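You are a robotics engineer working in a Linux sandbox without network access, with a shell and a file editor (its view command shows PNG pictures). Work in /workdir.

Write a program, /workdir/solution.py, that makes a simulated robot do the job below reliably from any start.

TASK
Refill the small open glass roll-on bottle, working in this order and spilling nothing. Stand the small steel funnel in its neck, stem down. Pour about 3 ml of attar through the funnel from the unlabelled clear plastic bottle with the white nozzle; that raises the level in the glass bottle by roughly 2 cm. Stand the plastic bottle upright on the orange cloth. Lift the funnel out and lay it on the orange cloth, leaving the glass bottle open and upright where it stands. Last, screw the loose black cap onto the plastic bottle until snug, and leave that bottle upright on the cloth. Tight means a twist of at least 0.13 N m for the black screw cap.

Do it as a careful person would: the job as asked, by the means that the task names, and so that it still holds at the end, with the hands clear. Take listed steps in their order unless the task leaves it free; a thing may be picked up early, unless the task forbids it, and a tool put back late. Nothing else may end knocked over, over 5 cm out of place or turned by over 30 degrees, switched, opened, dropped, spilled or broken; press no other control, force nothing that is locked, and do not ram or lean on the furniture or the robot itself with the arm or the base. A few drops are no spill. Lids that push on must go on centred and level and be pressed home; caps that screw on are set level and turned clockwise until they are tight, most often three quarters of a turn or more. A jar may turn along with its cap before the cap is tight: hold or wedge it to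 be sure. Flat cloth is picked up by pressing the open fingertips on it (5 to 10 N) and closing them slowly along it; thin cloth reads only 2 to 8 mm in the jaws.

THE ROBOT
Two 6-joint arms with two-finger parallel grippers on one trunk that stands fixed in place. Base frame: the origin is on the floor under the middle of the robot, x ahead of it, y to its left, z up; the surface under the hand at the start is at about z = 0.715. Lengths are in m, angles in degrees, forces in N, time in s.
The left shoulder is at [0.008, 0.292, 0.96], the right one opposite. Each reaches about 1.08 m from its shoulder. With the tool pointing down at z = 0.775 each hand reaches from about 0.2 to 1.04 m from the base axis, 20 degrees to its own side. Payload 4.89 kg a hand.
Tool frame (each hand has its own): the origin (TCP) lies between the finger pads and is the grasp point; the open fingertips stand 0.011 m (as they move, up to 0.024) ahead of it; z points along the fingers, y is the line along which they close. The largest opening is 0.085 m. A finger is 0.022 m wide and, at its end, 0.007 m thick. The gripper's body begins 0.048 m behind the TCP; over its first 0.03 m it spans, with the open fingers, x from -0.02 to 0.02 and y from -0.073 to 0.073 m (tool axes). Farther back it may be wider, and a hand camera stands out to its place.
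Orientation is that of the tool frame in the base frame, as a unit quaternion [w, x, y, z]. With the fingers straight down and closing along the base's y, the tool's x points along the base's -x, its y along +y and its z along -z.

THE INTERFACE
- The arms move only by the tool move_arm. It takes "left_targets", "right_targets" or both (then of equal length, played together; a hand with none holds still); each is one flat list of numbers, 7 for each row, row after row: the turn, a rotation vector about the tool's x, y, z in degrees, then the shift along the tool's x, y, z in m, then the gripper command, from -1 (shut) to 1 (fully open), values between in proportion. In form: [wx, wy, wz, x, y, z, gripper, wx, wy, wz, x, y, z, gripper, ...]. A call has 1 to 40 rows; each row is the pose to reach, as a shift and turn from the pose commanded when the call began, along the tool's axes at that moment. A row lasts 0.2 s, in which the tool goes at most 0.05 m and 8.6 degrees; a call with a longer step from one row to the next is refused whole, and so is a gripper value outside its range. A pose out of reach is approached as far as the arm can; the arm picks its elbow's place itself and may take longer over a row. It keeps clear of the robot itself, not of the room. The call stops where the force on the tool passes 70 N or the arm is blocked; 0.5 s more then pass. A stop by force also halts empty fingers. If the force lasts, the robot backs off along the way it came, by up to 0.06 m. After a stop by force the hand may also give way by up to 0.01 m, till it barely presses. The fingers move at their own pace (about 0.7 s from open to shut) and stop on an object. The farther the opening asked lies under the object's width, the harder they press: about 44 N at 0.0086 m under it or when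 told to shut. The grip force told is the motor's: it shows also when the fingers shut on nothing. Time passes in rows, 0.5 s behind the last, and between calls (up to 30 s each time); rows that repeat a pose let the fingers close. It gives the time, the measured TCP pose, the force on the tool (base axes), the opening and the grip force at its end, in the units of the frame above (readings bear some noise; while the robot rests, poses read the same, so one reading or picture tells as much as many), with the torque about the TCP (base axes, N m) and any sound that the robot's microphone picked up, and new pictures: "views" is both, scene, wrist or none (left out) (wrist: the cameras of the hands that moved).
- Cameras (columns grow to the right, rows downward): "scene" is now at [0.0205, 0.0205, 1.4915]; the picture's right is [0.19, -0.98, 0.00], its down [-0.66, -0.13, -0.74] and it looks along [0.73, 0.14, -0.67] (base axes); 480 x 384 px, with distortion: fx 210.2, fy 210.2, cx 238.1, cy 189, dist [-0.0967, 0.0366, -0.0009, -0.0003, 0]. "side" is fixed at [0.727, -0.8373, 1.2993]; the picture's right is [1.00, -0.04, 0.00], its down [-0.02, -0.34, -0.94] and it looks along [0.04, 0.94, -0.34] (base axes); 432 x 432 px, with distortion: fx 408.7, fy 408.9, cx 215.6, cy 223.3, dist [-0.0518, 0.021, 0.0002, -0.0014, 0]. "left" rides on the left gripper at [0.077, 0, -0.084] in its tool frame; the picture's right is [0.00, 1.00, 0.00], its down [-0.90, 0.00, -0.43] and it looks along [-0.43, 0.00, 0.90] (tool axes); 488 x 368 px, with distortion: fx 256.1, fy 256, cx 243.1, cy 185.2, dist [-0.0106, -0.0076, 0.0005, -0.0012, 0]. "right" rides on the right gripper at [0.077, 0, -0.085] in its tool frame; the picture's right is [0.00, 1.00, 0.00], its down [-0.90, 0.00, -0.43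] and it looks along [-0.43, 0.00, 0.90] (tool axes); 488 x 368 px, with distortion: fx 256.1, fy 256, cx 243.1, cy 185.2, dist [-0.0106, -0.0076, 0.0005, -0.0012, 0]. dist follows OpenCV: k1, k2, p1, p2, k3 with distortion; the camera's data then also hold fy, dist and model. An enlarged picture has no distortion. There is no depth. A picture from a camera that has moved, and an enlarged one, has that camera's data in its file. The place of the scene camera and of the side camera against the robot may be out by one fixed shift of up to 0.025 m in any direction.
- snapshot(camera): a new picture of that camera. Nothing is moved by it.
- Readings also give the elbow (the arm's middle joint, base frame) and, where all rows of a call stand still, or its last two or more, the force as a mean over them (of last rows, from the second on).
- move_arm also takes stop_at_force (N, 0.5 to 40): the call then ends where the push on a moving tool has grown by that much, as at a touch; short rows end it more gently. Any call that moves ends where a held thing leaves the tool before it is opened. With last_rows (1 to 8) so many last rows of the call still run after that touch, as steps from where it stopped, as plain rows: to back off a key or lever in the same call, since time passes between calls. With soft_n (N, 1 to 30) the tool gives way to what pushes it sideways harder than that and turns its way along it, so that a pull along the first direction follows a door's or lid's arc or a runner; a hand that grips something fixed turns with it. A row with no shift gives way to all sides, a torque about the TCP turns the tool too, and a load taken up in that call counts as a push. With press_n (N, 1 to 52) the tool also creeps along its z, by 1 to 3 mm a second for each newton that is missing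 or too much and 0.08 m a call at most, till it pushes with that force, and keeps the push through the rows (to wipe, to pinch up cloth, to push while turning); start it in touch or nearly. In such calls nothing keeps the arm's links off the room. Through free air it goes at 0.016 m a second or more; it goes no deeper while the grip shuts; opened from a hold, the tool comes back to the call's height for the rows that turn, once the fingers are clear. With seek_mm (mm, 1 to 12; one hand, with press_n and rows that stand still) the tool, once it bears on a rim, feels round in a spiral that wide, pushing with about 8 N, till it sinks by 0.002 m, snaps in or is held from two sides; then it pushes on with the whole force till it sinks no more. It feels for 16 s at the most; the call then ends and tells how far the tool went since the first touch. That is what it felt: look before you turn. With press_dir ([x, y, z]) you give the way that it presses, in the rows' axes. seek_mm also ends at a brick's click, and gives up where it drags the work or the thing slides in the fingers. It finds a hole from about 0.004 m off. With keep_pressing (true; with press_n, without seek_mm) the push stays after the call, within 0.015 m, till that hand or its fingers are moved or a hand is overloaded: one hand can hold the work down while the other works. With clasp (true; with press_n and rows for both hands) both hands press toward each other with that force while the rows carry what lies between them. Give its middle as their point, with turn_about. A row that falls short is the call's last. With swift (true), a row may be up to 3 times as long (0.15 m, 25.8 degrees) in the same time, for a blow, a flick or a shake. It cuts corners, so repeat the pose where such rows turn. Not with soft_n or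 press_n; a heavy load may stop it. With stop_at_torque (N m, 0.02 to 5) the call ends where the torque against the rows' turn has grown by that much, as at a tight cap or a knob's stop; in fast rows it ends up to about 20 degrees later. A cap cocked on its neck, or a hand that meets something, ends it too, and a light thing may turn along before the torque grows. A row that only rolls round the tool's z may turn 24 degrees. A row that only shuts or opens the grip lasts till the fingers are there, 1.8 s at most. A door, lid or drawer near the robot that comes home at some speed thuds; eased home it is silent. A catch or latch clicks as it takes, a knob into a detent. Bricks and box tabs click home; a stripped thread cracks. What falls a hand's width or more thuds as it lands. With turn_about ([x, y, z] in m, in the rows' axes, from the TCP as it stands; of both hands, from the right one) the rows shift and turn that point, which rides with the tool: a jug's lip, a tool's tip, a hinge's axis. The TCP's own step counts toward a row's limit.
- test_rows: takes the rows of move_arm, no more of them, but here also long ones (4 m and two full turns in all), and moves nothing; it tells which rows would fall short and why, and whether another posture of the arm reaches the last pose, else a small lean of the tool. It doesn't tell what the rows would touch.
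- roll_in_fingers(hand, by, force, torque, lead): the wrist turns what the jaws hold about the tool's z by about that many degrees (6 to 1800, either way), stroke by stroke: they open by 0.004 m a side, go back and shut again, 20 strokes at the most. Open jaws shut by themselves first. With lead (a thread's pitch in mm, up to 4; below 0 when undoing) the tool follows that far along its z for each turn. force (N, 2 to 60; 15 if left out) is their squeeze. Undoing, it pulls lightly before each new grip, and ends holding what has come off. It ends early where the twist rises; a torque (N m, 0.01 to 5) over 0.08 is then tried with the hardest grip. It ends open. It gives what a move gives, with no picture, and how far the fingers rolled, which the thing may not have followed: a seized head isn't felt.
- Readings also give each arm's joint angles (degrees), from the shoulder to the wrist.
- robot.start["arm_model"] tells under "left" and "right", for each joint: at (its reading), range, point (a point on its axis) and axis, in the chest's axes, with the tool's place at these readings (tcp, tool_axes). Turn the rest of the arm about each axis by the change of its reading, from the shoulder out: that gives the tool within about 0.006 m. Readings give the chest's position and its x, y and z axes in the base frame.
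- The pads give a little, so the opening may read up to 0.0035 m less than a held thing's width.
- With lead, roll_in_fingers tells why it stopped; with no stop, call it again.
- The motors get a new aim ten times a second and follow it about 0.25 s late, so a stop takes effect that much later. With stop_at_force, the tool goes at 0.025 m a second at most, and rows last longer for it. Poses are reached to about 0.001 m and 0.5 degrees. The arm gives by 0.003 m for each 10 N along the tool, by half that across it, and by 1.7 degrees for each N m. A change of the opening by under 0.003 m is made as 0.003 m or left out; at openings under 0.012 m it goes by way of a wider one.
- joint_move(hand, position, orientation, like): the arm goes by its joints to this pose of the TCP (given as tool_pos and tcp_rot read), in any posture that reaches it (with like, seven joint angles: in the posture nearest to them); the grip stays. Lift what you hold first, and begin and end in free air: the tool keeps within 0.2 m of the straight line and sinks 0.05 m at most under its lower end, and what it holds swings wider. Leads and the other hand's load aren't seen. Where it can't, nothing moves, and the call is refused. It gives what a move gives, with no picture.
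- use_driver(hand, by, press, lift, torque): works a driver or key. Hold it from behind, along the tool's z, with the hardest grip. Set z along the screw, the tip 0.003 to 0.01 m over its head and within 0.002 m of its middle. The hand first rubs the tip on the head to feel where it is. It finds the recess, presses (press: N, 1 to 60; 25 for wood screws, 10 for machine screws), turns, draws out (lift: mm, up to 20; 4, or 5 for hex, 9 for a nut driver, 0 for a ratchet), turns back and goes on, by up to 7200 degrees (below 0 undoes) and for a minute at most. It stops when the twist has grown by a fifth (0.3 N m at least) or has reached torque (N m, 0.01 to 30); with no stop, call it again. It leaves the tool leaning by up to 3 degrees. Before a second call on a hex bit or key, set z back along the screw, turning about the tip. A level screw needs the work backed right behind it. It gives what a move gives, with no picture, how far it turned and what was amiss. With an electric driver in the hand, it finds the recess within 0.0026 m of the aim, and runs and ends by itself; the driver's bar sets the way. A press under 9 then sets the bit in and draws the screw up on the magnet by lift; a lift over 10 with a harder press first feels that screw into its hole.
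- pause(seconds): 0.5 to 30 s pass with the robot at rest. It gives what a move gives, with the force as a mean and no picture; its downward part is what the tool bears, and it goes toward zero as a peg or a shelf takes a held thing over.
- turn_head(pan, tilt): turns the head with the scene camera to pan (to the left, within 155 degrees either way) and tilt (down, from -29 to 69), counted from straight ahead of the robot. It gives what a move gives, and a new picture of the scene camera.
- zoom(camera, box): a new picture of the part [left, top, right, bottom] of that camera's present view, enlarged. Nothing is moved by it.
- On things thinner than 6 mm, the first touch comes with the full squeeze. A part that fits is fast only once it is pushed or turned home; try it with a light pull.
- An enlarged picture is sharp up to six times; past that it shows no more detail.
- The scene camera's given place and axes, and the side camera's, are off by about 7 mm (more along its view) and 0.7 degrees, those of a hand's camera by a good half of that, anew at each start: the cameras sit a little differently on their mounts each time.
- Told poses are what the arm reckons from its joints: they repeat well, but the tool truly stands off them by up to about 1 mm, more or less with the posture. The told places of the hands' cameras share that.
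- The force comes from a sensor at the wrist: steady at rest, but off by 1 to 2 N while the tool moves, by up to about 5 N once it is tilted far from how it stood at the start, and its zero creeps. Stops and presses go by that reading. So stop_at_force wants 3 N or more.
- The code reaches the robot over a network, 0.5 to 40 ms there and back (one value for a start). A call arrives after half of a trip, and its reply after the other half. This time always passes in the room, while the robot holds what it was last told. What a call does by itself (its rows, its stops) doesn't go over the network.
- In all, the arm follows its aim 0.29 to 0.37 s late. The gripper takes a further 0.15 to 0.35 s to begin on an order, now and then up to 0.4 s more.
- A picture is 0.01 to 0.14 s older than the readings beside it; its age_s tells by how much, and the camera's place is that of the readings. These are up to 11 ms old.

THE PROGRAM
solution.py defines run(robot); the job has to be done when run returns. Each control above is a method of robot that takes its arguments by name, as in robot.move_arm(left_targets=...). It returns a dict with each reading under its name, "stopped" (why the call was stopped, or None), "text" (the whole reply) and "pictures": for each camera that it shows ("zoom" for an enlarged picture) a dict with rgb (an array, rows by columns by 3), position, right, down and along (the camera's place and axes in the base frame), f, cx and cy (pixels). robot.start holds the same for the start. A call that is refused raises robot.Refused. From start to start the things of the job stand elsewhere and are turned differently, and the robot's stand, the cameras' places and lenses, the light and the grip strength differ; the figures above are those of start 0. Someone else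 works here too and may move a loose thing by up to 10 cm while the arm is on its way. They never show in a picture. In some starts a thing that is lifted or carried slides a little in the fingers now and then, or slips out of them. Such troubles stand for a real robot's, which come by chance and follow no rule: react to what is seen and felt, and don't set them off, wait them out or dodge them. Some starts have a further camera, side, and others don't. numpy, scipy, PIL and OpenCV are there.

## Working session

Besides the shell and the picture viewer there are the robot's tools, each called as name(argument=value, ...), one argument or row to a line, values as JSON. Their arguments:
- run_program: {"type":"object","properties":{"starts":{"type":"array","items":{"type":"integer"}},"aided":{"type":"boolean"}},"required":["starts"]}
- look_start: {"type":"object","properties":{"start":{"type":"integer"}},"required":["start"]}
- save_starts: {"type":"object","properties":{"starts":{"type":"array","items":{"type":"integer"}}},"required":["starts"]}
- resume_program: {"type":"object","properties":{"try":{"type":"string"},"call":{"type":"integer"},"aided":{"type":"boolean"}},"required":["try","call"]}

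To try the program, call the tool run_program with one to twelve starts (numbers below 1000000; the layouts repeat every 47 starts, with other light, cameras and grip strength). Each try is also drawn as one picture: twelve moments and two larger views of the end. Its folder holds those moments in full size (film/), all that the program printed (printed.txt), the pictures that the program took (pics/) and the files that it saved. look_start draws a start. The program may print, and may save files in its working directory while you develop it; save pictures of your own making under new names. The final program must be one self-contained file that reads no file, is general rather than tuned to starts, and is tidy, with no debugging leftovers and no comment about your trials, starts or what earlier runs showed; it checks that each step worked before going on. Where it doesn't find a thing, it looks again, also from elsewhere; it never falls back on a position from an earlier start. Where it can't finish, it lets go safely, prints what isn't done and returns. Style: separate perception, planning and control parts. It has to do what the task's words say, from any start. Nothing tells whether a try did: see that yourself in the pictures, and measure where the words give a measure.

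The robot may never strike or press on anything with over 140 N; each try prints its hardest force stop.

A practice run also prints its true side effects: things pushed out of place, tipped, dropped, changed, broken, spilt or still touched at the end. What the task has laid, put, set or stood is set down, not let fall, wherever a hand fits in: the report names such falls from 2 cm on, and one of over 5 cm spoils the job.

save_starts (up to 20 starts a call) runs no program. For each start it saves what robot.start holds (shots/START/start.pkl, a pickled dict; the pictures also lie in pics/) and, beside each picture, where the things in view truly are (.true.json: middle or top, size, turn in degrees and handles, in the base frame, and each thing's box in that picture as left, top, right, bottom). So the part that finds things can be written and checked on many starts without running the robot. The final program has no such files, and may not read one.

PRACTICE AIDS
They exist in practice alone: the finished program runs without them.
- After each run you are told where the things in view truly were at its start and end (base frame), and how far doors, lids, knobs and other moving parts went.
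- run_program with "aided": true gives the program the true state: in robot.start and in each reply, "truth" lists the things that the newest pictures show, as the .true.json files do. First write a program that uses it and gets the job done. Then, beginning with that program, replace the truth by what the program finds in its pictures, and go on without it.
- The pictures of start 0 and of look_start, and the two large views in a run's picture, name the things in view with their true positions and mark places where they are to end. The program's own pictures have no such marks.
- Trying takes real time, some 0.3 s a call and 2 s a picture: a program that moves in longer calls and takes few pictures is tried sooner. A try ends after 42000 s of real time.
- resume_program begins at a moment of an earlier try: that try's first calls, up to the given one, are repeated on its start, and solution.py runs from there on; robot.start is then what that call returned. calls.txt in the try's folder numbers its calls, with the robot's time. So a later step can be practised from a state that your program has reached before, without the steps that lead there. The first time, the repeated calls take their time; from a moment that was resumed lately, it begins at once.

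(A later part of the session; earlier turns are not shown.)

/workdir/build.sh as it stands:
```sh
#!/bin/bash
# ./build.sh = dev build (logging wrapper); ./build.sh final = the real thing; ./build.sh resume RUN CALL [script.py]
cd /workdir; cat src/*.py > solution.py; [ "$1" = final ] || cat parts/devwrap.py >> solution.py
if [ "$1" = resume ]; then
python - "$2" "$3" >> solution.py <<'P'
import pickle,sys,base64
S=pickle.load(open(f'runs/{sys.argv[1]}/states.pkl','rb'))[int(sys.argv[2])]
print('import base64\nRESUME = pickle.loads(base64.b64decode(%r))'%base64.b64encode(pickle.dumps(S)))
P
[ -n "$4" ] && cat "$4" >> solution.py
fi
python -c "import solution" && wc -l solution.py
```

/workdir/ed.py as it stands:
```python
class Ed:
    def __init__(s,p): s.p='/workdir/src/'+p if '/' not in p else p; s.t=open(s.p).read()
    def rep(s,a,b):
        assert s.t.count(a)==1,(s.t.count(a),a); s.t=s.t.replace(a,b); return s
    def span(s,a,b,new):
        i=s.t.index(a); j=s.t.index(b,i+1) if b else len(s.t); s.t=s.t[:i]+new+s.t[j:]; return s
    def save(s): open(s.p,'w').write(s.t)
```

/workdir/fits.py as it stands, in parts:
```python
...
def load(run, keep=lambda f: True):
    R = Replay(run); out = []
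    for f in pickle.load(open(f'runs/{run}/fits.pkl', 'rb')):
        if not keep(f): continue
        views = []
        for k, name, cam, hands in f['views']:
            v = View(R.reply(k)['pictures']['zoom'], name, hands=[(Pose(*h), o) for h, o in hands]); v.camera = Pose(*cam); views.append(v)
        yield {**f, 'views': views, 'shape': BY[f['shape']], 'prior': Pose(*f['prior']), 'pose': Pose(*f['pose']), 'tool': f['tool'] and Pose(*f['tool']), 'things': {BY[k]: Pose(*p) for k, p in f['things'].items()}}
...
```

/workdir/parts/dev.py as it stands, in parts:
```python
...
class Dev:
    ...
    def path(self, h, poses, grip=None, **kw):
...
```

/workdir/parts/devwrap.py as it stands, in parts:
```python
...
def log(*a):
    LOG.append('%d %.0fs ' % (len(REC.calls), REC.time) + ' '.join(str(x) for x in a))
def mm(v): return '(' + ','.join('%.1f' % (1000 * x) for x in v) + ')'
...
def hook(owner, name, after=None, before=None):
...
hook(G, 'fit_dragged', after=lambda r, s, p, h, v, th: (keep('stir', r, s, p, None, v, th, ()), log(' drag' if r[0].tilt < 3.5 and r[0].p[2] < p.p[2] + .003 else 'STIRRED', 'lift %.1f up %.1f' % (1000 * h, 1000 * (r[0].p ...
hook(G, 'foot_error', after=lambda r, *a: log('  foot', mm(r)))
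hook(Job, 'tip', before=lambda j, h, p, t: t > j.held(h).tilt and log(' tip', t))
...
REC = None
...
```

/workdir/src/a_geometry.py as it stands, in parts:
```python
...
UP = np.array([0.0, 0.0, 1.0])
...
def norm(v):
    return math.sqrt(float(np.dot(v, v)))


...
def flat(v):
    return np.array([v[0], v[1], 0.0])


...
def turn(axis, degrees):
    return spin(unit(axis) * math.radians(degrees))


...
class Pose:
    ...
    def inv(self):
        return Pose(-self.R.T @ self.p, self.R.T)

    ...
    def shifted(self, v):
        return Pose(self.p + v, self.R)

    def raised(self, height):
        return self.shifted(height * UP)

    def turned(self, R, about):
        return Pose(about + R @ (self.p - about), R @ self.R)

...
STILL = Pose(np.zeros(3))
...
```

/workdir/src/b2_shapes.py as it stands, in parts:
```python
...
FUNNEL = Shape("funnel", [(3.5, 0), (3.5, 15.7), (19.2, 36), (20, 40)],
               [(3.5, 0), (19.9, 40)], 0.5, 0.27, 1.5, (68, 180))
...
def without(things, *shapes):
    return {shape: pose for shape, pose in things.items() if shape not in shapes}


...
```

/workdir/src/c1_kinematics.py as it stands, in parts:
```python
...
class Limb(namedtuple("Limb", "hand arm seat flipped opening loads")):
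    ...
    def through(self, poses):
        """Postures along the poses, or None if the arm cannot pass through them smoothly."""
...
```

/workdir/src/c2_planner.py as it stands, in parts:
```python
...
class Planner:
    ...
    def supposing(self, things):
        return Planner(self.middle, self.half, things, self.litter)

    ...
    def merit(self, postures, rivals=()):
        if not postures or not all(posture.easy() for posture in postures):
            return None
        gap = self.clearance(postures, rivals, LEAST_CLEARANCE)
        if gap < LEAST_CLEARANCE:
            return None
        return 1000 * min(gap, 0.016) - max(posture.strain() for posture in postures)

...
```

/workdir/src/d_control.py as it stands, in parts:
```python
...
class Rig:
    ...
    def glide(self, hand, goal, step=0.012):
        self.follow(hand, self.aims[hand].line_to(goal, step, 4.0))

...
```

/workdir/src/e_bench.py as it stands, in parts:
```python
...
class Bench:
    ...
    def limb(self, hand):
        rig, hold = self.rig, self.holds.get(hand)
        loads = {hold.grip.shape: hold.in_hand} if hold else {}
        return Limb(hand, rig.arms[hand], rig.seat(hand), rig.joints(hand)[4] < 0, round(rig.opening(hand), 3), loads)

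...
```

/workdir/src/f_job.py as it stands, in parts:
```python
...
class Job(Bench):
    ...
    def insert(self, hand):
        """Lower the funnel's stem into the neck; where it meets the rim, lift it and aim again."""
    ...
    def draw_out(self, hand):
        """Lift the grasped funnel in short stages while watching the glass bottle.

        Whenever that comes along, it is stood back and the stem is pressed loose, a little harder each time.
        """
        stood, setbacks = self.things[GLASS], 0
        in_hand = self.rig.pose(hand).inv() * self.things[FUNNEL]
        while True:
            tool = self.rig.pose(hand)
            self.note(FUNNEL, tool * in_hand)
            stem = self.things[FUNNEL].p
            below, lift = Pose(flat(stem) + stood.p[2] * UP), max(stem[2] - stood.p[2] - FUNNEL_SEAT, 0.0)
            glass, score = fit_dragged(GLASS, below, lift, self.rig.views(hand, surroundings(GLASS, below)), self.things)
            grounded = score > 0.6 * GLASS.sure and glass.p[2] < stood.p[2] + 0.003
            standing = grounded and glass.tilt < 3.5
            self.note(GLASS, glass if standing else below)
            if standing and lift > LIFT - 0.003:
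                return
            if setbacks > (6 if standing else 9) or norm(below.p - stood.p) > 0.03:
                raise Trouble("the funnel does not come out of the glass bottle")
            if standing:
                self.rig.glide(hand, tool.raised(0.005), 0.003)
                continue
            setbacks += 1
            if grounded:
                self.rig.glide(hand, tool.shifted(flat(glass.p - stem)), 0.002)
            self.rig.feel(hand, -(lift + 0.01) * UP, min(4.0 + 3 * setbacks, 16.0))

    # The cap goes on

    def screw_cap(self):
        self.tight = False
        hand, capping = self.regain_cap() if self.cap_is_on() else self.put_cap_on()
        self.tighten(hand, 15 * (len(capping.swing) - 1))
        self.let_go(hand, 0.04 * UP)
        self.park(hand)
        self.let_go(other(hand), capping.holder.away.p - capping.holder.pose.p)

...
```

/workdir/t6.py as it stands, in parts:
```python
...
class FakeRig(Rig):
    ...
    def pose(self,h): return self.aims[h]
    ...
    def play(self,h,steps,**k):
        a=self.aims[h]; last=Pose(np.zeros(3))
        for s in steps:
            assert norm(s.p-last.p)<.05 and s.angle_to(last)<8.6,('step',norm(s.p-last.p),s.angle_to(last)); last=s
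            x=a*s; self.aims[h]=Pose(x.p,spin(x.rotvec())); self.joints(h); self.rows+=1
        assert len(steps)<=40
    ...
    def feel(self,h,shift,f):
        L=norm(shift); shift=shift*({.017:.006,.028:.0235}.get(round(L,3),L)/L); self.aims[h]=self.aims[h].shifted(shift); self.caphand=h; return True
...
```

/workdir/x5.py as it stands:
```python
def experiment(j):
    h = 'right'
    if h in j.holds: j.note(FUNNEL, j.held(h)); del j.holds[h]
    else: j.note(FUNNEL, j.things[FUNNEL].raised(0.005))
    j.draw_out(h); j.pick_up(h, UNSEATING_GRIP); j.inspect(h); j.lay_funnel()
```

```bash
cd /workdir && grep -v "TRUTH\|stopped" runs/042_start2200/log.txt | cut -c1-150
```

```text
1 380s STIRRED lift 7.7 up 6.9 0.40 err(0.1,-1.0,-0.1) t4.6/5
2 384s  feel True (841.5,-13.5,943.7) [-0.9  0.2  0.6]
3 384s STIRRED lift 2.3 up 1.1 0.41 err(-0.4,-1.0,-0.9) t3.9/4
5 388s  feel True (836.3,-10.3,943.3) [-0.6  0.4  1. ]
6 388s  drag lift 1.9 up 0.8 0.39 err(0.3,-0.5,-0.1) t0.1/2
8 389s STIRRED lift 7.0 up 5.6 0.42 err(0.1,-0.8,-0.3) t1.7/2
9 394s  feel True (836.3,-10.3,943.4) [-0.4  0.2  1.7]
10 394s  drag lift 2.0 up 0.3 0.38 err(0.8,-0.6,-0.6) t0.1/2
12 395s STIRRED lift 6.8 up 5.3 0.41 err(0.1,-0.6,-0.6) t2.0/2
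13 400s  feel True (836.5,-9.9,943.0) [-0.2  0.3  1.3]
14 400s  drag lift 1.6 up 0.7 0.39 err(0.7,-0.4,-0.2) t0.1/2
16 401s STIRRED lift 6.4 up 5.5 0.42 err(0.3,-1.1,-0.4) t2.4/2
17 406s  feel True (836.0,-10.2,942.2) [-0.6  0.2  0.8]
18 406s  drag lift 0.8 up 0.8 0.37 err(1.0,0.1,-0.0) t0.1/2
20 408s STIRRED lift 6.3 up 6.1 0.41 err(0.3,-0.3,-0.8) t2.7/2
21 413s  feel True (836.7,-10.0,941.9) [-0.9  0.   0.8]
22 413s  drag lift 0.5 up 0.6 0.41 err(1.1,-0.9,-0.4) t2.7/3
24 414s STIRRED lift 4.7 up 5.3 0.40 err(0.6,-0.9,-0.6) t3.3/3
25 419s  feel True (836.7,-10.4,940.7) [-0.3 -0.1  0. ]
26 419s  drag lift 0.0 up 0.8 0.41 err(0.1,-0.4,-1.1) t3.4/3
26 419s TROUBLE the funnel does not come out of the glass bottle
26 419s Traceback (most recent call last):
  File "solution.py", line 2057, in run
    try: real_run(REC)
         ~~~~~~~~^^^^^
  File "solution.py", line 1927, in run
    Job(robot).run()
    ~~~~~~~~~~~~~~^^
  File "solution.py", line 2048, in <lambda>
    if experiment: j.run = lambda: experiment(j)
                                   ~~~~~~~~~~^^^
  File "solution.py", line 2070, in experiment
    j.draw_out(h); j.pick_up(h, UNSEATING_GRIP); j.inspect(h); j.lay_funnel()
    ~~~~~~~~~~^^^
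  File "solution.py", line 1761, in draw_out
    raise Trouble("the funnel does not come out of the glass bottle")
<run_path>.Trouble: the funnel does not come out of the glass bottle
```

```bash
cd /workdir && python - <<'P'
from ed import Ed
e=Ed('f_job.py')
e.rep("Whenever that comes along, it is stood back and the stem is pressed loose, a little harder each time.","Whenever that comes along, it is stood back; if it does so again, the stem is twisted loose.")
e.rep("""            if standing:
                self.rig.glide(hand, tool.raised(0.005), 0.003)
                continue
            setbacks += 1
            if grounded:
                self.rig.glide(hand, tool.shifted(flat(glass.p - stem)), 0.002)
            self.rig.feel(hand, -(lift + 0.01) * UP, min(4.0 + 3 * setbacks, 16.0))
""","""            if standing:
                self.rig.glide(hand, tool.raised(0.005), 0.003)
                continue
            setbacks += 1
            if grounded:
                self.rig.glide(hand, tool.shifted(flat(glass.p - stem)), 0.002)
            self.rig.feel(hand, -(lift + 0.006) * UP, 4.0)
            if setbacks > 1 and not grounded:
                self.loosen(hand, stem)

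    def loosen(self, hand, stem):
        \"\"\"Twist the funnel to and fro under a light press, as far as the hand has room.\"\"\"
        tool, planner = self.rig.pose(hand), self.planner.supposing(without(self.things, FUNNEL))
        poses = [tool.turned(turn(UP, 4 * (abs((k + 15) % 20 - 10) - 5)), stem) for k in range(1, 21)]
        steps = [tool.inv() * pose for pose in poses if planner.merit(self.limb(hand).through([pose])) is not None]
        self.rig.play(hand, steps + [STILL], press_n=5, press_dir=(-tool.R[2]).tolist())
""").save()
Ed('/workdir/parts/devwrap.py').rep("hook(G, 'foot_error'","hook(Job, 'loosen', after=lambda r, j, h, s: log('LOOSEN', len(REC.calls[-1][1][h + '_targets']) // 7, mm(j.rig.pose(h).p)))\nhook(G, 'foot_error'").save()
print([4*(abs((k+15)%20-10)-5) for k in range(1,21)])
P
./build.sh resume 032_start2200 10 x5.py
```

```text
[4, 8, 12, 16, 20, 16, 12, 8, 4, 0, -4, -8, -12, -16, -20, -16, -12, -8, -4, 0]
2080 solution.py
```

resume_program(
  try="032_start2200",
  call=213,
  aided=true,
)

```text
start 2200: the program ran to its end; ended at 425 s after 32 calls; force stops 0; side effects: none; picture: runs/043_start2200/film.png
truly, at the start (base frame, m): small steel funnel middle [1.01, -0.101, 0.865], turned -95.0 degrees; roll-on bottle middle [0.846, -0.011, 0.878], turned 157.0 degrees; cloth-covered stand middle [0.921, -0.037, 0.78], turned -90.0 degrees; plain plastic bottle middle [0.954, 0.124, 0.89], turned -69.0 degrees; orange cloth top [0.925, -0.045, 0.845], turned -90.0 degrees; tester card middle [0.62, -0.19, 0.715], turned -86.0 degrees; tester card middle [0.63, -0.29, 0.715], turned -95.0 degrees; small glass beaker middle [0.64, -0.43, 0.744], turned -90.0 degrees
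truly, at the end (base frame, m): small steel funnel middle [0.979, 0.024, 0.857], turned 122.0 degrees; roll-on bottle middle [0.84, -0.009, 0.878], turned 172.0 degrees; cloth-covered stand middle [0.921, -0.037, 0.78], turned -90.0 degrees; plain plastic bottle middle [0.855, -0.146, 0.891], turned -84.0 degrees; orange cloth top [0.925, -0.045, 0.845], turned -90.0 degrees; black screw cap middle [0.893, 0.006, 0.858], turned -90.0 degrees; roller plug middle [0.945, -0.051, 0.851], turned 136.0 degrees; white nozzle middle [0.855, -0.146, 0.937], turned -84.0 degrees; black screw cap middle [0.82, 0.33, 0.808], turned -87.0 degrees; syringe plunger middle [0.684, 0.103, 0.724], slid to -0.0 (shut 0.0, open 0.058); syringe middle [0.686, 0.122, 0.724], turned -96.0 degrees; black screw cap middle [0.85, 0.42, 0.808], turned -88.0 degrees; black screw cap middle [0.82, 0.51, 0.808], turned -90.0 degrees; attar stock bottle middle [0.82, 0.33, 0.761], turned -87.0 degrees; felt pen middle [0.614, 0.111, 0.719], turned 8.0 degrees; gold cap middle [0.65, 0.352, 0.73], turned -90.0 degrees
truly, parts that move: syringe plunger slides from 0 (shut) to 58 (open) mm: -0 at the start, -0 to -0 on the way, -0 at the end
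32 | calls | 14 | pics | 425s | cpu 4
```

```bash
cd /workdir && grep -v "TRUTH\|stopped" runs/043_start2200/log.txt | cut -c1-150 | head -50
```

```text
1 380s STIRRED lift 7.7 up 6.9 0.40 err(0.1,-1.0,-0.1) t4.6/5
2 383s  feel True (841.4,-13.5,943.7) [-0.5  0.1  0.5]
3 383s STIRRED lift 2.2 up 1.2 0.41 err(0.2,-1.1,-0.8) t3.9/4
5 387s  feel True (836.2,-10.5,943.7) [-0.2  0.4  0.7]
6 387s  drag lift 2.3 up 0.7 0.41 err(-0.5,-0.9,-0.2) t0.1/1
8 388s STIRRED lift 7.0 up 5.4 0.42 err(0.6,-0.2,-0.5) t1.2/1
9 391s  feel True (836.0,-10.8,943.6) [-0.5  0.   0.2]
10 396s LOOSEN 21 (836.7,-10.1,941.1)
11 396s  drag lift 0.0 up 1.2 0.43 err(0.2,-0.7,0.3) t0.0/1
13 397s  drag lift 1.4 up 0.3 0.42 err(0.1,-0.8,-0.6) t0.0/0
15 398s  drag lift 6.2 up 0.2 0.43 err(0.2,-0.6,-0.7) t0.0/0
17 400s  drag lift 10.9 up 0.2 0.44 err(0.1,-0.7,-0.7) t0.0/0
19 401s  drag lift 15.7 up 0.4 0.45 err(0.1,-0.6,-0.5) t0.0/0
21 403s  drag lift 20.3 up 0.3 0.43 err(0.0,-0.8,-0.6) t0.0/0
23 404s  drag lift 24.7 up 0.1 0.44 err(0.2,-0.7,-0.8) t0.0/0
24 404s  held funnel r 0.42 err(0.9,-0.2,0.0) t1.6/2 chg (-0.2,-0.0,-1.3) 1.0
24 404s put r az41 p33 r180 m37 (959.5,8.8,871.8)
27 416s  held funnel r 0.42 err(-0.5,-2.0,-1.3) t68.3/68 chg (-1.6,1.7,-0.3) 0.3
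29 421s  feel True (959.2,11.3,872.9) [-0.3  0.2  0.7]
32 425s  rest funnel r 0.41 err(0.6,-2.1,-0.8) t67.3/67
```

```bash
cd /workdir && python - <<'P'
from ed import Ed
e=Ed('f_job.py')
e.rep("if setbacks > 1 and not grounded:","if setbacks > 1:")
e.rep("""        poses = [tool.turned(turn(UP, 4 * (abs((k + 15) % 20 - 10) - 5)), stem) for k in range(1, 21)]
""","""        poses = [tool.turned(turn(UP, angle), stem) for angle in np.interp(range(1, 20), (0, 5, 15, 20), (0, 20, -20, 0))]
""").save()
import os,collections
c=collections.Counter(int(d.split('start')[1])%47 for d in os.listdir('runs') if 'start' in d and int(d[:3]) in (22,24,25,26,27,28,30))
print([k for k in range(47) if c[k]==0]); print([k for k in range(47) if c[k]==1])
P
./build.sh; cp -r src bak/043
```

```text
[28, 40, 42]
[6, 7, 9, 10, 11, 12, 13, 15, 16, 17, 18, 20, 22, 23, 24, 25, 26, 27, 29, 30, 31, 32, 33, 35, 36, 37, 38, 39, 41, 43, 44, 45, 46]
2073 solution.py
```

run_program(
  starts=[2348,3036,3048,3050,3016,3029,3032,3040,3020,3034,3051,3026],
  aided=false,
)

```text
start 2348: the program ran to its end; ended at 635 s after 376 calls; force stops 0; side effects: none; picture: runs/044_start2348/film.png
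truly, at the start (base frame, m): small steel funnel middle [1.01, -0.057, 0.865], turned -173.0 degrees; roll-on bottle middle [0.873, -0.04, 0.878], turned 62.0 degrees; cloth-covered stand middle [0.921, 0.063, 0.78], turned -90.0 degrees; plain plastic bottle middle [0.947, 0.148, 0.891], turned -162.0 degrees; orange cloth top [0.925, 0.055, 0.845], turned -90.0 degrees
truly, at the end (base frame, m): small steel funnel middle [0.97, 0.13, 0.857], turned 94.0 degrees; roll-on bottle middle [0.873, -0.04, 0.878], turned 62.0 degrees; cloth-covered stand middle [0.921, 0.063, 0.78], turned -90.0 degrees; plain plastic bottle middle [0.851, 0.041, 0.891], turned -161.0 degrees; orange cloth top [0.925, 0.055, 0.845], turned -90.0 degrees; atomiser button middle [0.84, -0.34, 0.813], slid to -0.0 (shut 0.0, open 0.006); oil pump middle [0.976, -0.465, 0.904], slid to -0.0 (shut 0.0, open 0.013); small glass beaker middle [0.64, -0.33, 0.744], turned -90.0 degrees; rose water atomiser middle [0.84, -0.34, 0.758], turned -90.0 degrees; sponge middle [0.66, -0.445, 0.728]
truly, parts that move: syringe plunger slides from 0 (shut) to 58 (open) mm: -0 at the start, -0 to -0 on the way, -0 at the end; atomiser button slides from 0 (shut) to 6 (open) mm: -0 at the start, -0 to -0 on the way, -0 at the end; oil pump slides from 0 (shut) to 13 (open) mm: -0 at the start, -0 to -0 on the way, -0 at the end
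376 | calls | 111 | pics | 635s | cpu 60

start 3036: the program ran to its end; ended at 703 s after 430 calls; force stops 0; side effects: none; picture: runs/044_start3036/film.png
truly, at the start (base frame, m): small steel funnel middle [1.046, -0.068, 0.865], turned 85.0 degrees; roll-on bottle middle [0.922, 0.057, 0.878], turned -148.0 degrees; cloth-covered stand middle [0.971, 0.063, 0.78], turned -90.0 degrees; plain plastic bottle middle [0.955, 0.223, 0.89], turned -33.0 degrees; orange cloth top [0.975, 0.055, 0.845], turned -90.0 degrees
truly, at the end (base frame, m): small steel funnel middle [0.91, 0.178, 0.857], turned -165.0 degrees; roll-on bottle middle [0.922, 0.057, 0.878], turned -148.0 degrees; cloth-covered stand middle [0.971, 0.063, 0.78], turned -90.0 degrees; plain plastic bottle middle [0.911, -0.041, 0.891], turned -33.0 degrees; orange cloth top [0.975, 0.055, 0.845], turned -90.0 degrees; atomiser button middle [0.89, -0.34, 0.813], slid to -0.0 (shut 0.0, open 0.006); small glass beaker middle [0.69, -0.33, 0.744], turned -90.0 degrees; oil pump middle [1.026, -0.465, 0.904], slid to -0.0 (shut 0.0, open 0.013); sponge middle [0.71, -0.445, 0.728]; black screw cap middle [0.911, -0.041, 0.939], turned -125.0 degrees; rose water atomiser middle [0.89, -0.34, 0.758], turned -90.0 degrees; white nozzle middle [0.911, -0.041, 0.937], turned -33.0 degrees
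truly, parts that move: syringe plunger slides from 0 (shut) to 58 (open) mm: -0 at the start, -0 to -0 on the way, -0 at the end; atomiser button slides from 0 (shut) to 6 (open) mm: -0 at the start, -0 to -0 on the way, -0 at the end; oil pump slides from 0 (shut) to 13 (open) mm: -0 at the start, -0 to -0 on the way, -0 at the end
430 | calls | 112 | pics | 703s | cpu 60

start 3048: the program ran to its end; ended at 642 s after 395 calls; force stops 0; side effects: none; picture: runs/044_start3048/film.png
truly, at the start (base frame, m): small steel funnel middle [0.937, -0.135, 0.865], turned 109.0 degrees; roll-on bottle middle [0.805, -0.015, 0.878], turned -113.0 degrees; cloth-covered stand middle [0.871, 0.013, 0.78], turned -90.0 degrees; plain plastic bottle middle [0.881, 0.14, 0.891], turned -122.0 degrees; orange cloth top [0.875, 0.005, 0.845], turned -90.0 degrees; white nozzle middle [0.881, 0.14, 0.937], turned -122.0 degrees
truly, at the end (base frame, m): small steel funnel middle [0.861, -0.072, 0.857], turned 10.0 degrees; roll-on bottle middle [0.805, -0.015, 0.878], turned -112.0 degrees; cloth-covered stand middle [0.871, 0.013, 0.78], turned -90.0 degrees; plain plastic bottle middle [0.81, 0.12, 0.891], turned -123.0 degrees; orange cloth top [0.875, 0.005, 0.845], turned -90.0 degrees; black screw cap middle [0.81, 0.12, 0.939], turned 178.0 degrees; white nozzle middle [0.81, 0.12, 0.937], turned -123.0 degrees; black screw cap middle [0.77, 0.38, 0.808], turned -87.0 degrees; black screw cap middle [0.8, 0.47, 0.808], turned -88.0 degrees; black screw cap middle [0.77, 0.56, 0.808], turned -90.0 degrees; attar stock bottle middle [0.77, 0.38, 0.761], turned -87.0 degrees; attar stock bottle middle [0.8, 0.47, 0.761], turned -88.0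 degrees; gold cap middle [0.6, 0.402, 0.73], turned -90.0 degrees; gold cap middle [0.59, 0.431, 0.73], turned -90.0 degrees; gold cap middle [0.575, 0.41, 0.73], turned -90.0 degrees; roller plug middle [0.587, 0.323, 0.725], turned 81.0 degrees
truly, parts that move: atomiser button slides from 0 (shut) to 6 (open) mm: -0 at the start, -0 to -0 on the way, -0 at the end; syringe plunger slides from 0 (shut) to 58 (open) mm: -0 at the start, -0 to -0 on the way, -0 at the end; oil pump slides from 0 (shut) to 13 (open) mm: -0 at the start, -0 to -0 on the way, -0 at the end
395 | calls | 109 | pics | 642s | cpu 59

start 3050: the program ran to its end; ended at 594 s after 359 calls; force stops 0; side effects: none; picture: runs/044_start3050/film.png
truly, at the start (base frame, m): small steel funnel middle [0.938, 0.061, 0.865], turned 1.0 degrees; roll-on bottle middle [0.804, -0.095, 0.878], turned 16.0 degrees; cloth-covered stand middle [0.871, -0.037, 0.78], turned -90.0 degrees; plain plastic bottle middle [0.823, 0.063, 0.891], turned -17.0 degrees; orange cloth top [0.875, -0.045, 0.845], turned -90.0 degrees
truly, at the end (base frame, m): small steel funnel middle [0.87, -0.126, 0.857], turned -127.0 degrees; roll-on bottle middle [0.804, -0.095, 0.878], turned 17.0 degrees; cloth-covered stand middle [0.871, -0.037, 0.78], turned -90.0 degrees; plain plastic bottle middle [0.817, 0.053, 0.891], turned -18.0 degrees; orange cloth top [0.875, -0.045, 0.845], turned -90.0 degrees; black screw cap middle [0.77, 0.33, 0.808], turned -87.0 degrees; black screw cap middle [0.8, 0.42, 0.808], turned -88.0 degrees; black screw cap middle [0.77, 0.51, 0.808], turned -90.0 degrees; black screw cap middle [0.817, 0.053, 0.939], turned 178.0 degrees; white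 nozzle middle [0.817, 0.053, 0.937], turned -18.0 degrees; attar stock bottle middle [0.77, 0.33, 0.761], turned -87.0 degrees; attar stock bottle middle [0.8, 0.42, 0.761], turned -88.0 degrees; gold cap middle [0.6, 0.352, 0.73], turned -90.0 degrees; white screw cap middle [0.77, 0.645, 0.833], turned -75.0 degrees; gold cap middle [0.59, 0.381, 0.73], turned -90.0 degrees; attar stock bottle middle [0.77, 0.51, 0.761], turned -90.0 degrees
truly, parts that move: atomiser button slides from 0 (shut) to 6 (open) mm: -0 at the start, -0 to -0 on the way, -0 at the end; syringe plunger slides from 0 (shut) to 58 (open) mm: -0 at the start, -0 to -0 on the way, -0 at the end; oil pump slides from 0 (shut) to 13 (open) mm: -0 at the start, -0 to -0 on the way, -0 at the end
359 | calls | 108 | pics | 594s | cpu 58

start 3016: the program ran to its end; ended at 648 s after 365 calls; force stops 0; side effects: none; picture: runs/044_start3016/film.png
truly, at the start (base frame, m): small steel funnel middle [0.96, -0.188, 0.865], turned 128.0 degrees; roll-on bottle middle [0.889, 0.022, 0.878], turned 145.0 degrees; cloth-covered stand middle [0.971, -0.037, 0.78], turned -90.0 degrees; plain plastic bottle middle [0.944, 0.074, 0.891], turned -72.0 degrees; orange cloth top [0.975, -0.045, 0.845], turned -90.0 degrees
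truly, at the end (base frame, m): small steel funnel middle [0.979, 0.083, 0.857], turned -80.0 degrees; roll-on bottle middle [0.889, 0.023, 0.878], turned 144.0 degrees; cloth-covered stand middle [0.971, -0.037, 0.78], turned -90.0 degrees; plain plastic bottle middle [0.909, -0.118, 0.891], turned -55.0 degrees; orange cloth top [0.975, -0.045, 0.845], turned -90.0 degrees; black screw cap middle [0.87, 0.33, 0.808], turned -87.0 degrees; black screw cap middle [0.9, 0.42, 0.808], turned -88.0 degrees; black screw cap middle [0.87, 0.51, 0.808], turned -90.0 degrees; gold cap middle [0.7, 0.352, 0.73], turned -90.0 degrees; gold cap middle [0.69, 0.381, 0.73], turned -90.0 degrees; gold cap middle [0.675, 0.36, 0.73], turned -90.0 degrees; gold cap middle [0.66, 0.381, 0.73], turned -90.0 degrees; gold cap middle [0.65, 0.352, 0.73], turned -90.0 degrees; steel cap dish middle [0.675, 0.36, 0.723], turned -90.0 degrees; roller plug middle [0.687, 0.273, 0.725], turned 81.0 degrees; attar stock bottle middle [0.87, 0.33, 0.761], turned -87.0 degrees
truly, parts that move: syringe plunger slides from 0 (shut) to 58 (open) mm: -0 at the start, -0 to -0 on the way, -0 at the end; atomiser button slides from 0 (shut) to 6 (open) mm: -0 at the start, -0 to -0 on the way, -0 at the end
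365 | calls | 108 | pics | 648s | cpu 55

start 3029: the program ran to its end; ended at 765 s after 458 calls; force stops 0; side effects: none; picture: runs/044_start3029/film.png
truly, at the start (base frame, m): small steel funnel middle [0.922, -0.128, 0.865], turned -150.0 degrees; roll-on bottle middle [0.899, 0.022, 0.878], turned -78.0 degrees; cloth-covered stand middle [0.971, 0.013, 0.78], turned -90.0 degrees; plain plastic bottle middle [0.977, 0.118, 0.891], turned 84.0 degrees; orange cloth top [0.975, 0.005, 0.845], turned -90.0 degrees
truly, at the end (base frame, m): small steel funnel middle [1.016, 0.094, 0.857], turned 78.0 degrees; roll-on bottle middle [0.899, 0.022, 0.878], turned -78.0 degrees; cloth-covered stand middle [0.971, 0.013, 0.78], turned -90.0 degrees; plain plastic bottle middle [0.935, -0.105, 0.891], turned 98.0 degrees; orange cloth top [0.975, 0.005, 0.845], turned -90.0 degrees; atomiser button middle [0.89, -0.39, 0.813], slid to -0.0 (shut 0.0, open 0.006); black screw cap middle [0.935, -0.105, 0.939], turned -148.0 degrees; small glass beaker middle [0.69, -0.38, 0.744], turned -90.0 degrees; white nozzle middle [0.935, -0.105, 0.937], turned 98.0 degrees; oil pump middle [1.026, -0.515, 0.904], slid to -0.0 (shut 0.0, open 0.013); rose water atomiser middle [0.89, -0.39, 0.758], turned -90.0 degrees; sponge middle [0.71, -0.495, 0.728]; tester card middle [0.68, -0.24, 0.715], turned -95.0 degrees
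truly, parts that move: syringe plunger slides from 0 (shut) to 58 (open) mm: -0 at the start, -0 to -0 on the way, -0 at the end; atomiser button slides from 0 (shut) to 6 (open) mm: -0 at the start, -0 to -0 on the way, -0 at the end; oil pump slides from 0 (shut) to 13 (open) mm: -0 at the start, -0 to -0 on the way, -0 at the end
458 | calls | 109 | pics | 765s | cpu 63

start 3032: the program ran to its end; ended at 631 s after 362 calls; force stops 0; side effects: none; picture: runs/044_start3032/film.png
truly, at the start (base frame, m): small steel funnel middle [0.882, -0.163, 0.863], turned 113.0 degrees; roll-on bottle middle [0.896, 0.046, 0.878], turned 40.0 degrees; cloth-covered stand middle [0.971, 0.013, 0.78], turned -90.0 degrees; plain plastic bottle middle [0.953, 0.131, 0.891], turned 111.0 degrees; orange cloth top [0.975, 0.005, 0.845], turned -90.0 degrees
truly, at the end (base frame, m): small steel funnel middle [1.021, -0.091, 0.857], turned -21.0 degrees; roll-on bottle middle [0.896, 0.046, 0.878], turned 40.0 degrees; cloth-covered stand middle [0.971, 0.013, 0.78], turned -90.0 degrees; plain plastic bottle middle [0.901, -0.085, 0.891], turned 106.0 degrees; orange cloth top [0.975, 0.005, 0.845], turned -90.0 degrees; black screw cap middle [0.87, 0.38, 0.808], turned -87.0 degrees; black screw cap middle [0.9, 0.47, 0.808], turned -88.0 degrees; gold cap middle [0.7, 0.402, 0.73], turned -90.0 degrees; gold cap middle [0.675, 0.41, 0.73], turned -90.0 degrees; gold cap middle [0.65, 0.402, 0.73], turned -90.0 degrees; gold cap middle [0.69, 0.431, 0.73], turned -90.0 degrees; gold cap middle [0.66, 0.431, 0.73], turned -90.0 degrees; roller plug middle [0.687, 0.323, 0.725], turned 81.0 degrees; roller plug middle [0.664, 0.322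, 0.725], turned 40.0 degrees; roller plug middle [0.696, 0.299, 0.725], turned 14.0 degrees; black screw cap middle [0.87, 0.56, 0.808], turned -90.0 degrees
truly, parts that move: syringe plunger slides from 0 (shut) to 58 (open) mm: -0 at the start, -0 to -0 on the way, -0 at the end; atomiser button slides from 0 (shut) to 6 (open) mm: -0 at the start, -0 to -0 on the way, -0 at the end; oil pump slides from 0 (shut) to 13 (open) mm: -0 at the start, -0 to -0 on the way, -0 at the end
362 | calls | 106 | pics | 631s | cpu 58

start 3040: the program ran to its end; ended at 754 s after 463 calls; force stops 0; side effects: none; picture: runs/044_start3040/film.png
truly, at the start (base frame, m): small steel funnel middle [1.061, -0.21, 0.865], turned -43.0 degrees; roll-on bottle middle [0.899, -0.039, 0.878], turned 94.0 degrees; cloth-covered stand middle [0.971, -0.037, 0.78], turned -90.0 degrees; plain plastic bottle middle [0.946, 0.073, 0.891], turned 113.0 degrees; orange cloth top [0.975, -0.045, 0.845], turned -90.0 degrees
truly, at the end (base frame, m): small steel funnel middle [0.941, -0.1, 0.857], turned -167.0 degrees; roll-on bottle middle [0.899, -0.039, 0.878], turned 94.0 degrees; cloth-covered stand middle [0.971, -0.037, 0.78], turned -90.0 degrees; plain plastic bottle middle [0.905, 0.067, 0.891], turned 118.0 degrees; orange cloth top [0.975, -0.045, 0.845], turned -90.0 degrees; black screw cap middle [0.87, 0.33, 0.808], turned -87.0 degrees; black screw cap middle [0.9, 0.42, 0.808], turned -88.0 degrees; black screw cap middle [0.87, 0.51, 0.808], turned -90.0 degrees; black screw cap middle [0.905, 0.067, 0.939], turned 177.0 degrees; gold cap middle [0.7, 0.352, 0.73], turned -90.0 degrees; gold cap middle [0.69, 0.381, 0.73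], turned -90.0 degrees; gold cap middle [0.675, 0.36, 0.73], turned -90.0 degrees; gold cap middle [0.66, 0.381, 0.73], turned -90.0 degrees; gold cap middle [0.65, 0.352, 0.73], turned -90.0 degrees; white nozzle middle [0.905, 0.067, 0.937], turned 118.0 degrees; steel cap dish middle [0.675, 0.36, 0.723], turned -90.0 degrees
truly, parts that move: syringe plunger slides from 0 (shut) to 58 (open) mm: -0 at the start, -0 to -0 on the way, -0 at the end; atomiser button slides from 0 (shut) to 6 (open) mm: -0 at the start, -0 to -0 on the way, -0 at the end; oil pump slides from 0 (shut) to 13 (open) mm: -0 at the start, -0 to -0 on the way, -0 at the end
463 | calls | 114 | pics | 754s | cpu 58

start 3020: the program ran to its end; ended at 860 s after 524 calls; force stops 0; side effects: none; picture: runs/044_start3020/film.png
truly, at the start (base frame, m): small steel funnel middle [0.868, -0.077, 0.863], turned -63.0 degrees; roll-on bottle middle [0.988, 0.109, 0.878], turned 119.0 degrees; cloth-covered stand middle [0.971, 0.063, 0.78], turned -90.0 degrees; plain plastic bottle middle [1.024, 0.185, 0.891], turned 135.0 degrees; orange cloth top [0.975, 0.055, 0.845], turned -90.0 degrees
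truly, at the end (base frame, m): small steel funnel middle [0.97, 0.175, 0.857], turned 73.0 degrees; roll-on bottle middle [0.988, 0.109, 0.878], turned 119.0 degrees; cloth-covered stand middle [0.971, 0.063, 0.78], turned -90.0 degrees; plain plastic bottle middle [0.917, -0.056, 0.891], turned 151.0 degrees; orange cloth top [0.975, 0.055, 0.845], turned -90.0 degrees; black screw cap middle [0.87, 0.43, 0.808], turned -87.0 degrees; roller plug middle [0.696, 0.349, 0.725], turned 14.0 degrees; roller plug middle [0.687, 0.373, 0.725], turned 81.0 degrees; black screw cap middle [0.9, 0.52, 0.808], turned -88.0 degrees; roller plug middle [0.664, 0.372, 0.725], turned 40.0 degrees; roller plug middle [0.655, 0.35, 0.725], turned 107.0 degrees; gold cap middle [0.7, 0.452, 0.73], turned -90.0 degrees; gold cap middle [0.675, 0.46, 0.73], turned -90.0 degrees; steel plug dish middle [0.675, 0.355, 0.723], turned -90.0 degrees; gold cap middle [0.65, 0.452, 0.73], turned -90.0 degrees; gold cap middle [0.69, 0.481, 0.73], turned -90.0 degrees
truly, parts that move: syringe plunger slides from 0 (shut) to 58 (open) mm: -0 at the start, -0 to -0 on the way, -0 at the end; atomiser button slides from 0 (shut) to 6 (open) mm: -0 at the start, -0 to -0 on the way, -0 at the end; oil pump slides from 0 (shut) to 13 (open) mm: -0 at the start, -0 to -0 on the way, -0 at the end
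524 | calls | 116 | pics | 860s | cpu 68

start 3034: the program ran to its end; ended at 686 s after 402 calls; force stops 0; side effects: none; picture: runs/044_start3034/film.png
truly, at the start (base frame, m): small steel funnel middle [1.022, 0.104, 0.865], turned 66.0 degrees; roll-on bottle middle [0.869, -0.031, 0.878], turned 38.0 degrees; cloth-covered stand middle [0.921, 0.013, 0.78], turned -90.0 degrees; plain plastic bottle middle [0.946, 0.106, 0.891], turned -104.0 degrees; orange cloth top [0.925, 0.005, 0.845], turned -90.0 degrees
truly, at the end (base frame, m): small steel funnel middle [0.935, -0.08, 0.857], turned -39.0 degrees; roll-on bottle middle [0.869, -0.031, 0.878], turned 38.0 degrees; cloth-covered stand middle [0.921, 0.013, 0.78], turned -90.0 degrees; plain plastic bottle middle [0.919, 0.12, 0.891], turned -134.0 degrees; orange cloth top [0.925, 0.005, 0.845], turned -90.0 degrees; atomiser button middle [0.84, -0.39, 0.813], slid to -0.0 (shut 0.0, open 0.006); oil pump middle [0.976, -0.515, 0.904], slid to -0.0 (shut 0.0, open 0.013); small glass beaker middle [0.64, -0.38, 0.744], turned -90.0 degrees; rose water atomiser middle [0.84, -0.39, 0.758], turned -90.0 degrees; sponge middle [0.66, -0.495, 0.728]; tester card middle [0.63, -0.24, 0.715], turned -95.0 degrees
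truly, parts that move: syringe plunger slides from 0 (shut) to 58 (open) mm: -0 at the start, -0 to -0 on the way, -0 at the end; atomiser button slides from 0 (shut) to 6 (open) mm: -0 at the start, -0 to -0 on the way, -0 at the end; oil pump slides from 0 (shut) to 13 (open) mm: -0 at the start, -0 to -0 on the way, -0 at the end
402 | calls | 120 | pics | 686s | cpu 65

start 3051: the program ran to its end; ended at 672 s after 391 calls; force stops 0; side effects: none; picture: runs/044_start3051/film.png
truly, at the start (base frame, m): small steel funnel middle [0.964, 0.035, 0.865], turned 3.0 degrees; roll-on bottle middle [0.831, 0.16, 0.878], turned -73.0 degrees; cloth-covered stand middle [0.871, 0.063, 0.78], turned -90.0 degrees; plain plastic bottle middle [0.924, 0.18, 0.891], turned -137.0 degrees; orange cloth top [0.875, 0.055, 0.845], turned -90.0 degrees; tester card middle [0.58, -0.19, 0.715], turned -95.0 degrees; small glass beaker middle [0.59, -0.33, 0.744], turned -90.0 degrees; tester card middle [0.57, -0.09, 0.715], turned -86.0 degrees
truly, at the end (base frame, m): small steel funnel middle [0.892, -0.027, 0.857], turned -136.0 degrees; roll-on bottle middle [0.831, 0.16, 0.878], turned -73.0 degrees; cloth-covered stand middle [0.871, 0.063, 0.78], turned -90.0 degrees; plain plastic bottle middle [0.811, 0.024, 0.891], turned -151.0 degrees; orange cloth top [0.875, 0.055, 0.845], turned -90.0 degrees; atomiser button middle [0.79, -0.34, 0.813], slid to -0.0 (shut 0.0, open 0.006); oil pump middle [0.926, -0.465, 0.904], slid to -0.0 (shut 0.0, open 0.013); rose water atomiser middle [0.79, -0.34, 0.758], turned -90.0 degrees; small glass beaker middle [0.59, -0.33, 0.744], turned -90.0 degrees; sponge middle [0.61, -0.445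, 0.728]; black screw cap middle [0.77, 0.43, 0.808], turned -87.0 degrees; glass stirring rod middle [0.94, -0.355, 0.775], turned -90.0 degrees; pump bottle middle [0.94, -0.465, 0.797], turned -90.0 degrees; black screw cap middle [0.811, 0.024, 0.939], turned -119.0 degrees; white nozzle middle [0.811, 0.024, 0.937], turned -151.0 degrees
truly, parts that move: atomiser button slides from 0 (shut) to 6 (open) mm: -0 at the start, -0 to -0 on the way, -0 at the end; syringe plunger slides from 0 (shut) to 58 (open) mm: -0 at the start, -0 to -0 on the way, -0 at the end; oil pump slides from 0 (shut) to 13 (open) mm: -0 at the start, -0 to -0 on the way, -0 at the end
391 | calls | 118 | pics | 672s | cpu 69

start 3026: the program ran to its end; ended at 682 s after 389 calls; force stops 0; side effects: none; picture: runs/044_start3026/film.png
truly, at the start (base frame, m): small steel funnel middle [0.809, -0.05, 0.854], turned -133.0 degrees; roll-on bottle middle [0.903, -0.089, 0.878], turned 2.0 degrees; cloth-covered stand middle [0.921, 0.013, 0.78], turned -90.0 degrees; plain plastic bottle middle [0.92, 0.09, 0.891], turned -90.0 degrees; orange cloth top [0.925, 0.005, 0.845], turned -90.0 degrees
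truly, at the end (base frame, m): small steel funnel middle [0.96, 0.112, 0.857], turned 152.0 degrees; roll-on bottle middle [0.903, -0.089, 0.878], turned 2.0 degrees; cloth-covered stand middle [0.921, 0.013, 0.78], turned -90.0 degrees; plain plastic bottle middle [0.857, -0.009, 0.891], turned -90.0 degrees; orange cloth top [0.925, 0.005, 0.845], turned -90.0 degrees; atomiser button middle [0.84, -0.39, 0.813], slid to -0.0 (shut 0.0, open 0.006); oil pump middle [0.976, -0.515, 0.904], slid to -0.0 (shut 0.0, open 0.013); small glass beaker middle [0.64, -0.38, 0.744], turned -90.0 degrees; rose water atomiser middle [0.84, -0.39, 0.758], turned -90.0 degrees; black screw cap middle [0.857, -0.009, 0.939], turned -89.0 degrees; sponge middle [0.66, -0.495, 0.728]; white nozzle middle [0.857, -0.009, 0.937], turned -90.0 degrees; tester card middle [0.63, -0.24, 0.715], turned -95.0 degrees
truly, parts that move: syringe plunger slides from 0 (shut) to 58 (open) mm: -0 at the start, -0 to -0 on the way, -0 at the end; atomiser button slides from 0 (shut) to 6 (open) mm: -0 at the start, -0 to -0 on the way, -0 at the end; oil pump slides from 0 (shut) to 13 (open) mm: -0 at the start, -0 to -0 on the way, -0 at the end
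389 | calls | 113 | pics | 682s | cpu 93
```

```bash
cd /workdir; ./lg.sh 044
```

```text
== 044_start2348 L45 rise 19.6 maxstep 5.0 twist 5 0.01/0.01 0.24/0.14 cap 80.5 | fun:raz15p45m32 pla:lFaz-15p79Rm13 fun:laz-44p44m23 cap:laz-74p15m24 pla:rFaz17p87Rm10
== 044_start3016 L8 rise 20.4 maxstep 7.8 twist 5 0.03/0.02 0.23/0.25 cap 79.6 | fun:raz0p45m32 pla:lFaz-45p80Rm6 fun:laz-13p45m23 cap:raz0p25m7 pla:lFaz-28p87Rm10
== 044_start3020 L12 rise 18.6 maxstep 4.6 twist 8 0.17/0.21 0.38/0.33 cap 79.9 | fun:laz-29p47m32 pla:lFaz-29p80Rm13 pla:raz14p44m46 fun:laz-14p45m21 cap:raz29p45m18 pla:lFaz-58p87Rm8
    49 108s  held funnel lr 0.51 (984.5,109.8,931.4) t2.5 chg (0.8,-0.1,-4.0) 2.5
    126 232s  held plastic bottle l 0.37 (1035.1,201.6,955.1) t90.0 chg (0.9,-0.1,-5.6) 0.5
    165 314s RESTAND plastic bottle
== 044_start3026 L18 rise 18.8 maxstep 3.8 twist 5 0.03/0.03 0.23/0.15 cap 80.0 | fun:laz2p16Rm29 pla:lFaz-15p80Rm13 fun:laz-31p45m24 cap:laz-74p15m24 pla:rFaz44p88Rm9
    53 120s  held funnel lr 0.43 (903.9,-92.4,930.8) t7.6 chg (-2.4,-1.9,2.5) 7.5
    68 152s TROUBLE joint_move was refused: it found no way there; nothing moved
    201 379s  held funnel l 0.43 (961.4,97.3,876.6) t63.0 chg (-3.4,1.5,-2.6) 4.9
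== 044_start3029 L21 rise 18.6 maxstep 5.6 twist 15 0.01/0.03 0.21/0.17 cap 79.7 | fun:laz-30p46m32 pla:lFaz-30p80Rm13 fun:laz-17p35m22 cap:laz-59p45m5 pla:rFaz41p88Rm9
== 044_start3032 L24 rise 19.0 maxstep 5.2 twist 5 0.04/-0.02 0.26/0.25 cap 79.9 | fun:laz-29p47m32 pla:lFaz-29p80Rm16 fun:raz17p27m20 cap:raz14p25m3 pla:lFaz-30p88Rm13
== 044_start3034 L26 rise 20.0 maxstep 4.8 twist 6 0.02/-0.01 0.25/0.30 cap 80.8 | pla:laz-15p45m54 fun:laz-30p45m31 pla:lFaz-12p80Rm16 fun:raz15p45m27 cap:laz29p15m19 pla:rFaz32p87Rm10
    30 40s RESTAND plastic bottle
== 044_start3036 L28 rise 18.8 maxstep 8.8 twist 10 0.04/-0.02 0.23/0.20 cap 80.1 | fun:raz15p55m30 pla:lFaz0p80Rm17 fun:laz-15p45m23 cap:laz-74p35m16 pla:rFaz51p87Rm9
    189 338s  held funnel l 0.42 (912.7,162.5,869.3) t67.8 chg (-3.5,1.5,3.4) 0.4
== 044_start3040 L32 rise 19.6 maxstep 5.4 twist 15 -0.02/0.02 0.23/0.21 cap 80.0 | fun:raz0p45m32 pla:lFaz-29p80Rm16 fun:raz13p46m28 cap:raz59p25m6 pla:lFaz-50p88Rm11
    164 289s  held plastic bottle l 0.42 (902.9,67.2,865.0) t2.1 chg (-5.7,0.9,-1.4) 1.9
== 044_start3048 L40 rise 18.6 maxstep 4.4 twist 8 0.03/0.05 0.43/0.39 cap 80.1 | fun:raz14p44m32 pla:lFaz-14p80Rm16 fun:raz13p45m28 cap:raz89p24m23 pla:lFaz-45p88Rm11
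== 044_start3050 L42 rise 19.8 maxstep 8.2 twist 5 0.02/-0.03 0.25/0.24 cap 79.7 | fun:raz30p33m31 pla:lFaz-15p80Rm17 fun:raz15p44m28 cap:raz89p15m23 pla:lFaz-33p88Rm12
== 044_start3051 L43 rise 18.6 maxstep 5.4 twist 5 0.03/0.02 0.22/0.13 cap 80.3 | fun:raz14p45m32 pla:laz-14p30m41 pla:rFaz25p79Rm17 fun:raz29p43m24 cap:laz-74p15m24 pla:rFaz14p88Rm10
    58 102s RESTAND plastic bottle
```

```bash
cd /workdir; cat summ.py | head -30; python - <<'P'
import glob,re,json,numpy as np
names={'cap':'black screw cap','pla':'plain plastic bottle','gla':'roll-on bottle','fun':'small steel funnel'}
def truth(L):
    out={}
    for f in glob.glob(f'/workdir/shots/{L}/**/*.true.json',recursive=True):
        d=json.load(open(f)); d=d if isinstance(d,list) else d.get('things',d)
        for t in d:
            c=t.get('centre')
            if c and c[2]>.84 and abs(c[1])<.3:
                for k,n in names.items():
                    if t['name']==n: out[k]=np.array(c)*1000
    return out
for f in sorted(glob.glob('/workdir/runs/0[2-4][804]_start*/log.txt')):
    if f.split('/')[3][:3] not in ('028','030','044'): continue
    s=int(f.split('start')[1].split('/')[0]); T=truth(s%47)
    l=[x for x in open(f) if ' stock ' in x][0]
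    d={k:np.linalg.norm(np.array([float(v) for v in p.split(',')])[:2]-T[k][:2]).round() for k,p in re.findall(r'(\w\w\w)\(([^)]*)\)',l) if k in T}
    if max(d.values())>4 or len(d)<3: print(s,s%47,d)
P
```

```text
import pickle, json, glob,os
for s in range(50):
    if not os.path.exists(f'shots/{s}/start.pkl'): continue
    d=pickle.load(open(f'shots/{s}/start.pkl','rb'))
    th={}
    for f in glob.glob(f'shots/{s}/pics/*.true.json'):
        for t in json.load(open(f))['things']: 
            if 'size' in t or t['name'] not in th: th[t['name']]=t
    print(s, 'side' in d['pictures'], d['left_tool_pos'], d['right_tool_pos'], d['head pan, tilt'], end=' ')
    for n,t in sorted(th.items()):
        print('|',n.split()[-1][:6],t.get('centre',t.get('top')),t.get('size') if s<3 else '',t.get('yaw'),t.get('tilt') or '',end=' ')
    print()
3026 18 {'pla': np.float64(1.0), 'gla': np.float64(1.0), 'fun': np.float64(18.0)}
```

```bash
cd /workdir && python - <<'P'
import glob,cv2,numpy as np,pickle,os
import importlib,sys
sys.path.insert(0,'/workdir')
tiles=[]
for d in sorted(glob.glob('/workdir/runs/044_start*')):
    fs=sorted(glob.glob(d+'/pics/*zoom.png'))
    # the widest of the last pictures
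    im=np.hstack([cv2.imread(f)[:360,:480] for f in fs[-2:]]); im=cv2.resize(im,None,fx=.5,fy=.5,interpolation=cv2.INTER_AREA)
    cv2.putText(im,d.split('start')[1],(4,16),0,.55,(255,255,255),2); tiles.append(im)
cv2.imwrite('/workdir/v/m.png',np.vstack([np.hstack(tiles[k:k+3]) for k in range(0,12,3)]))
P
```

```text
(no output)
```

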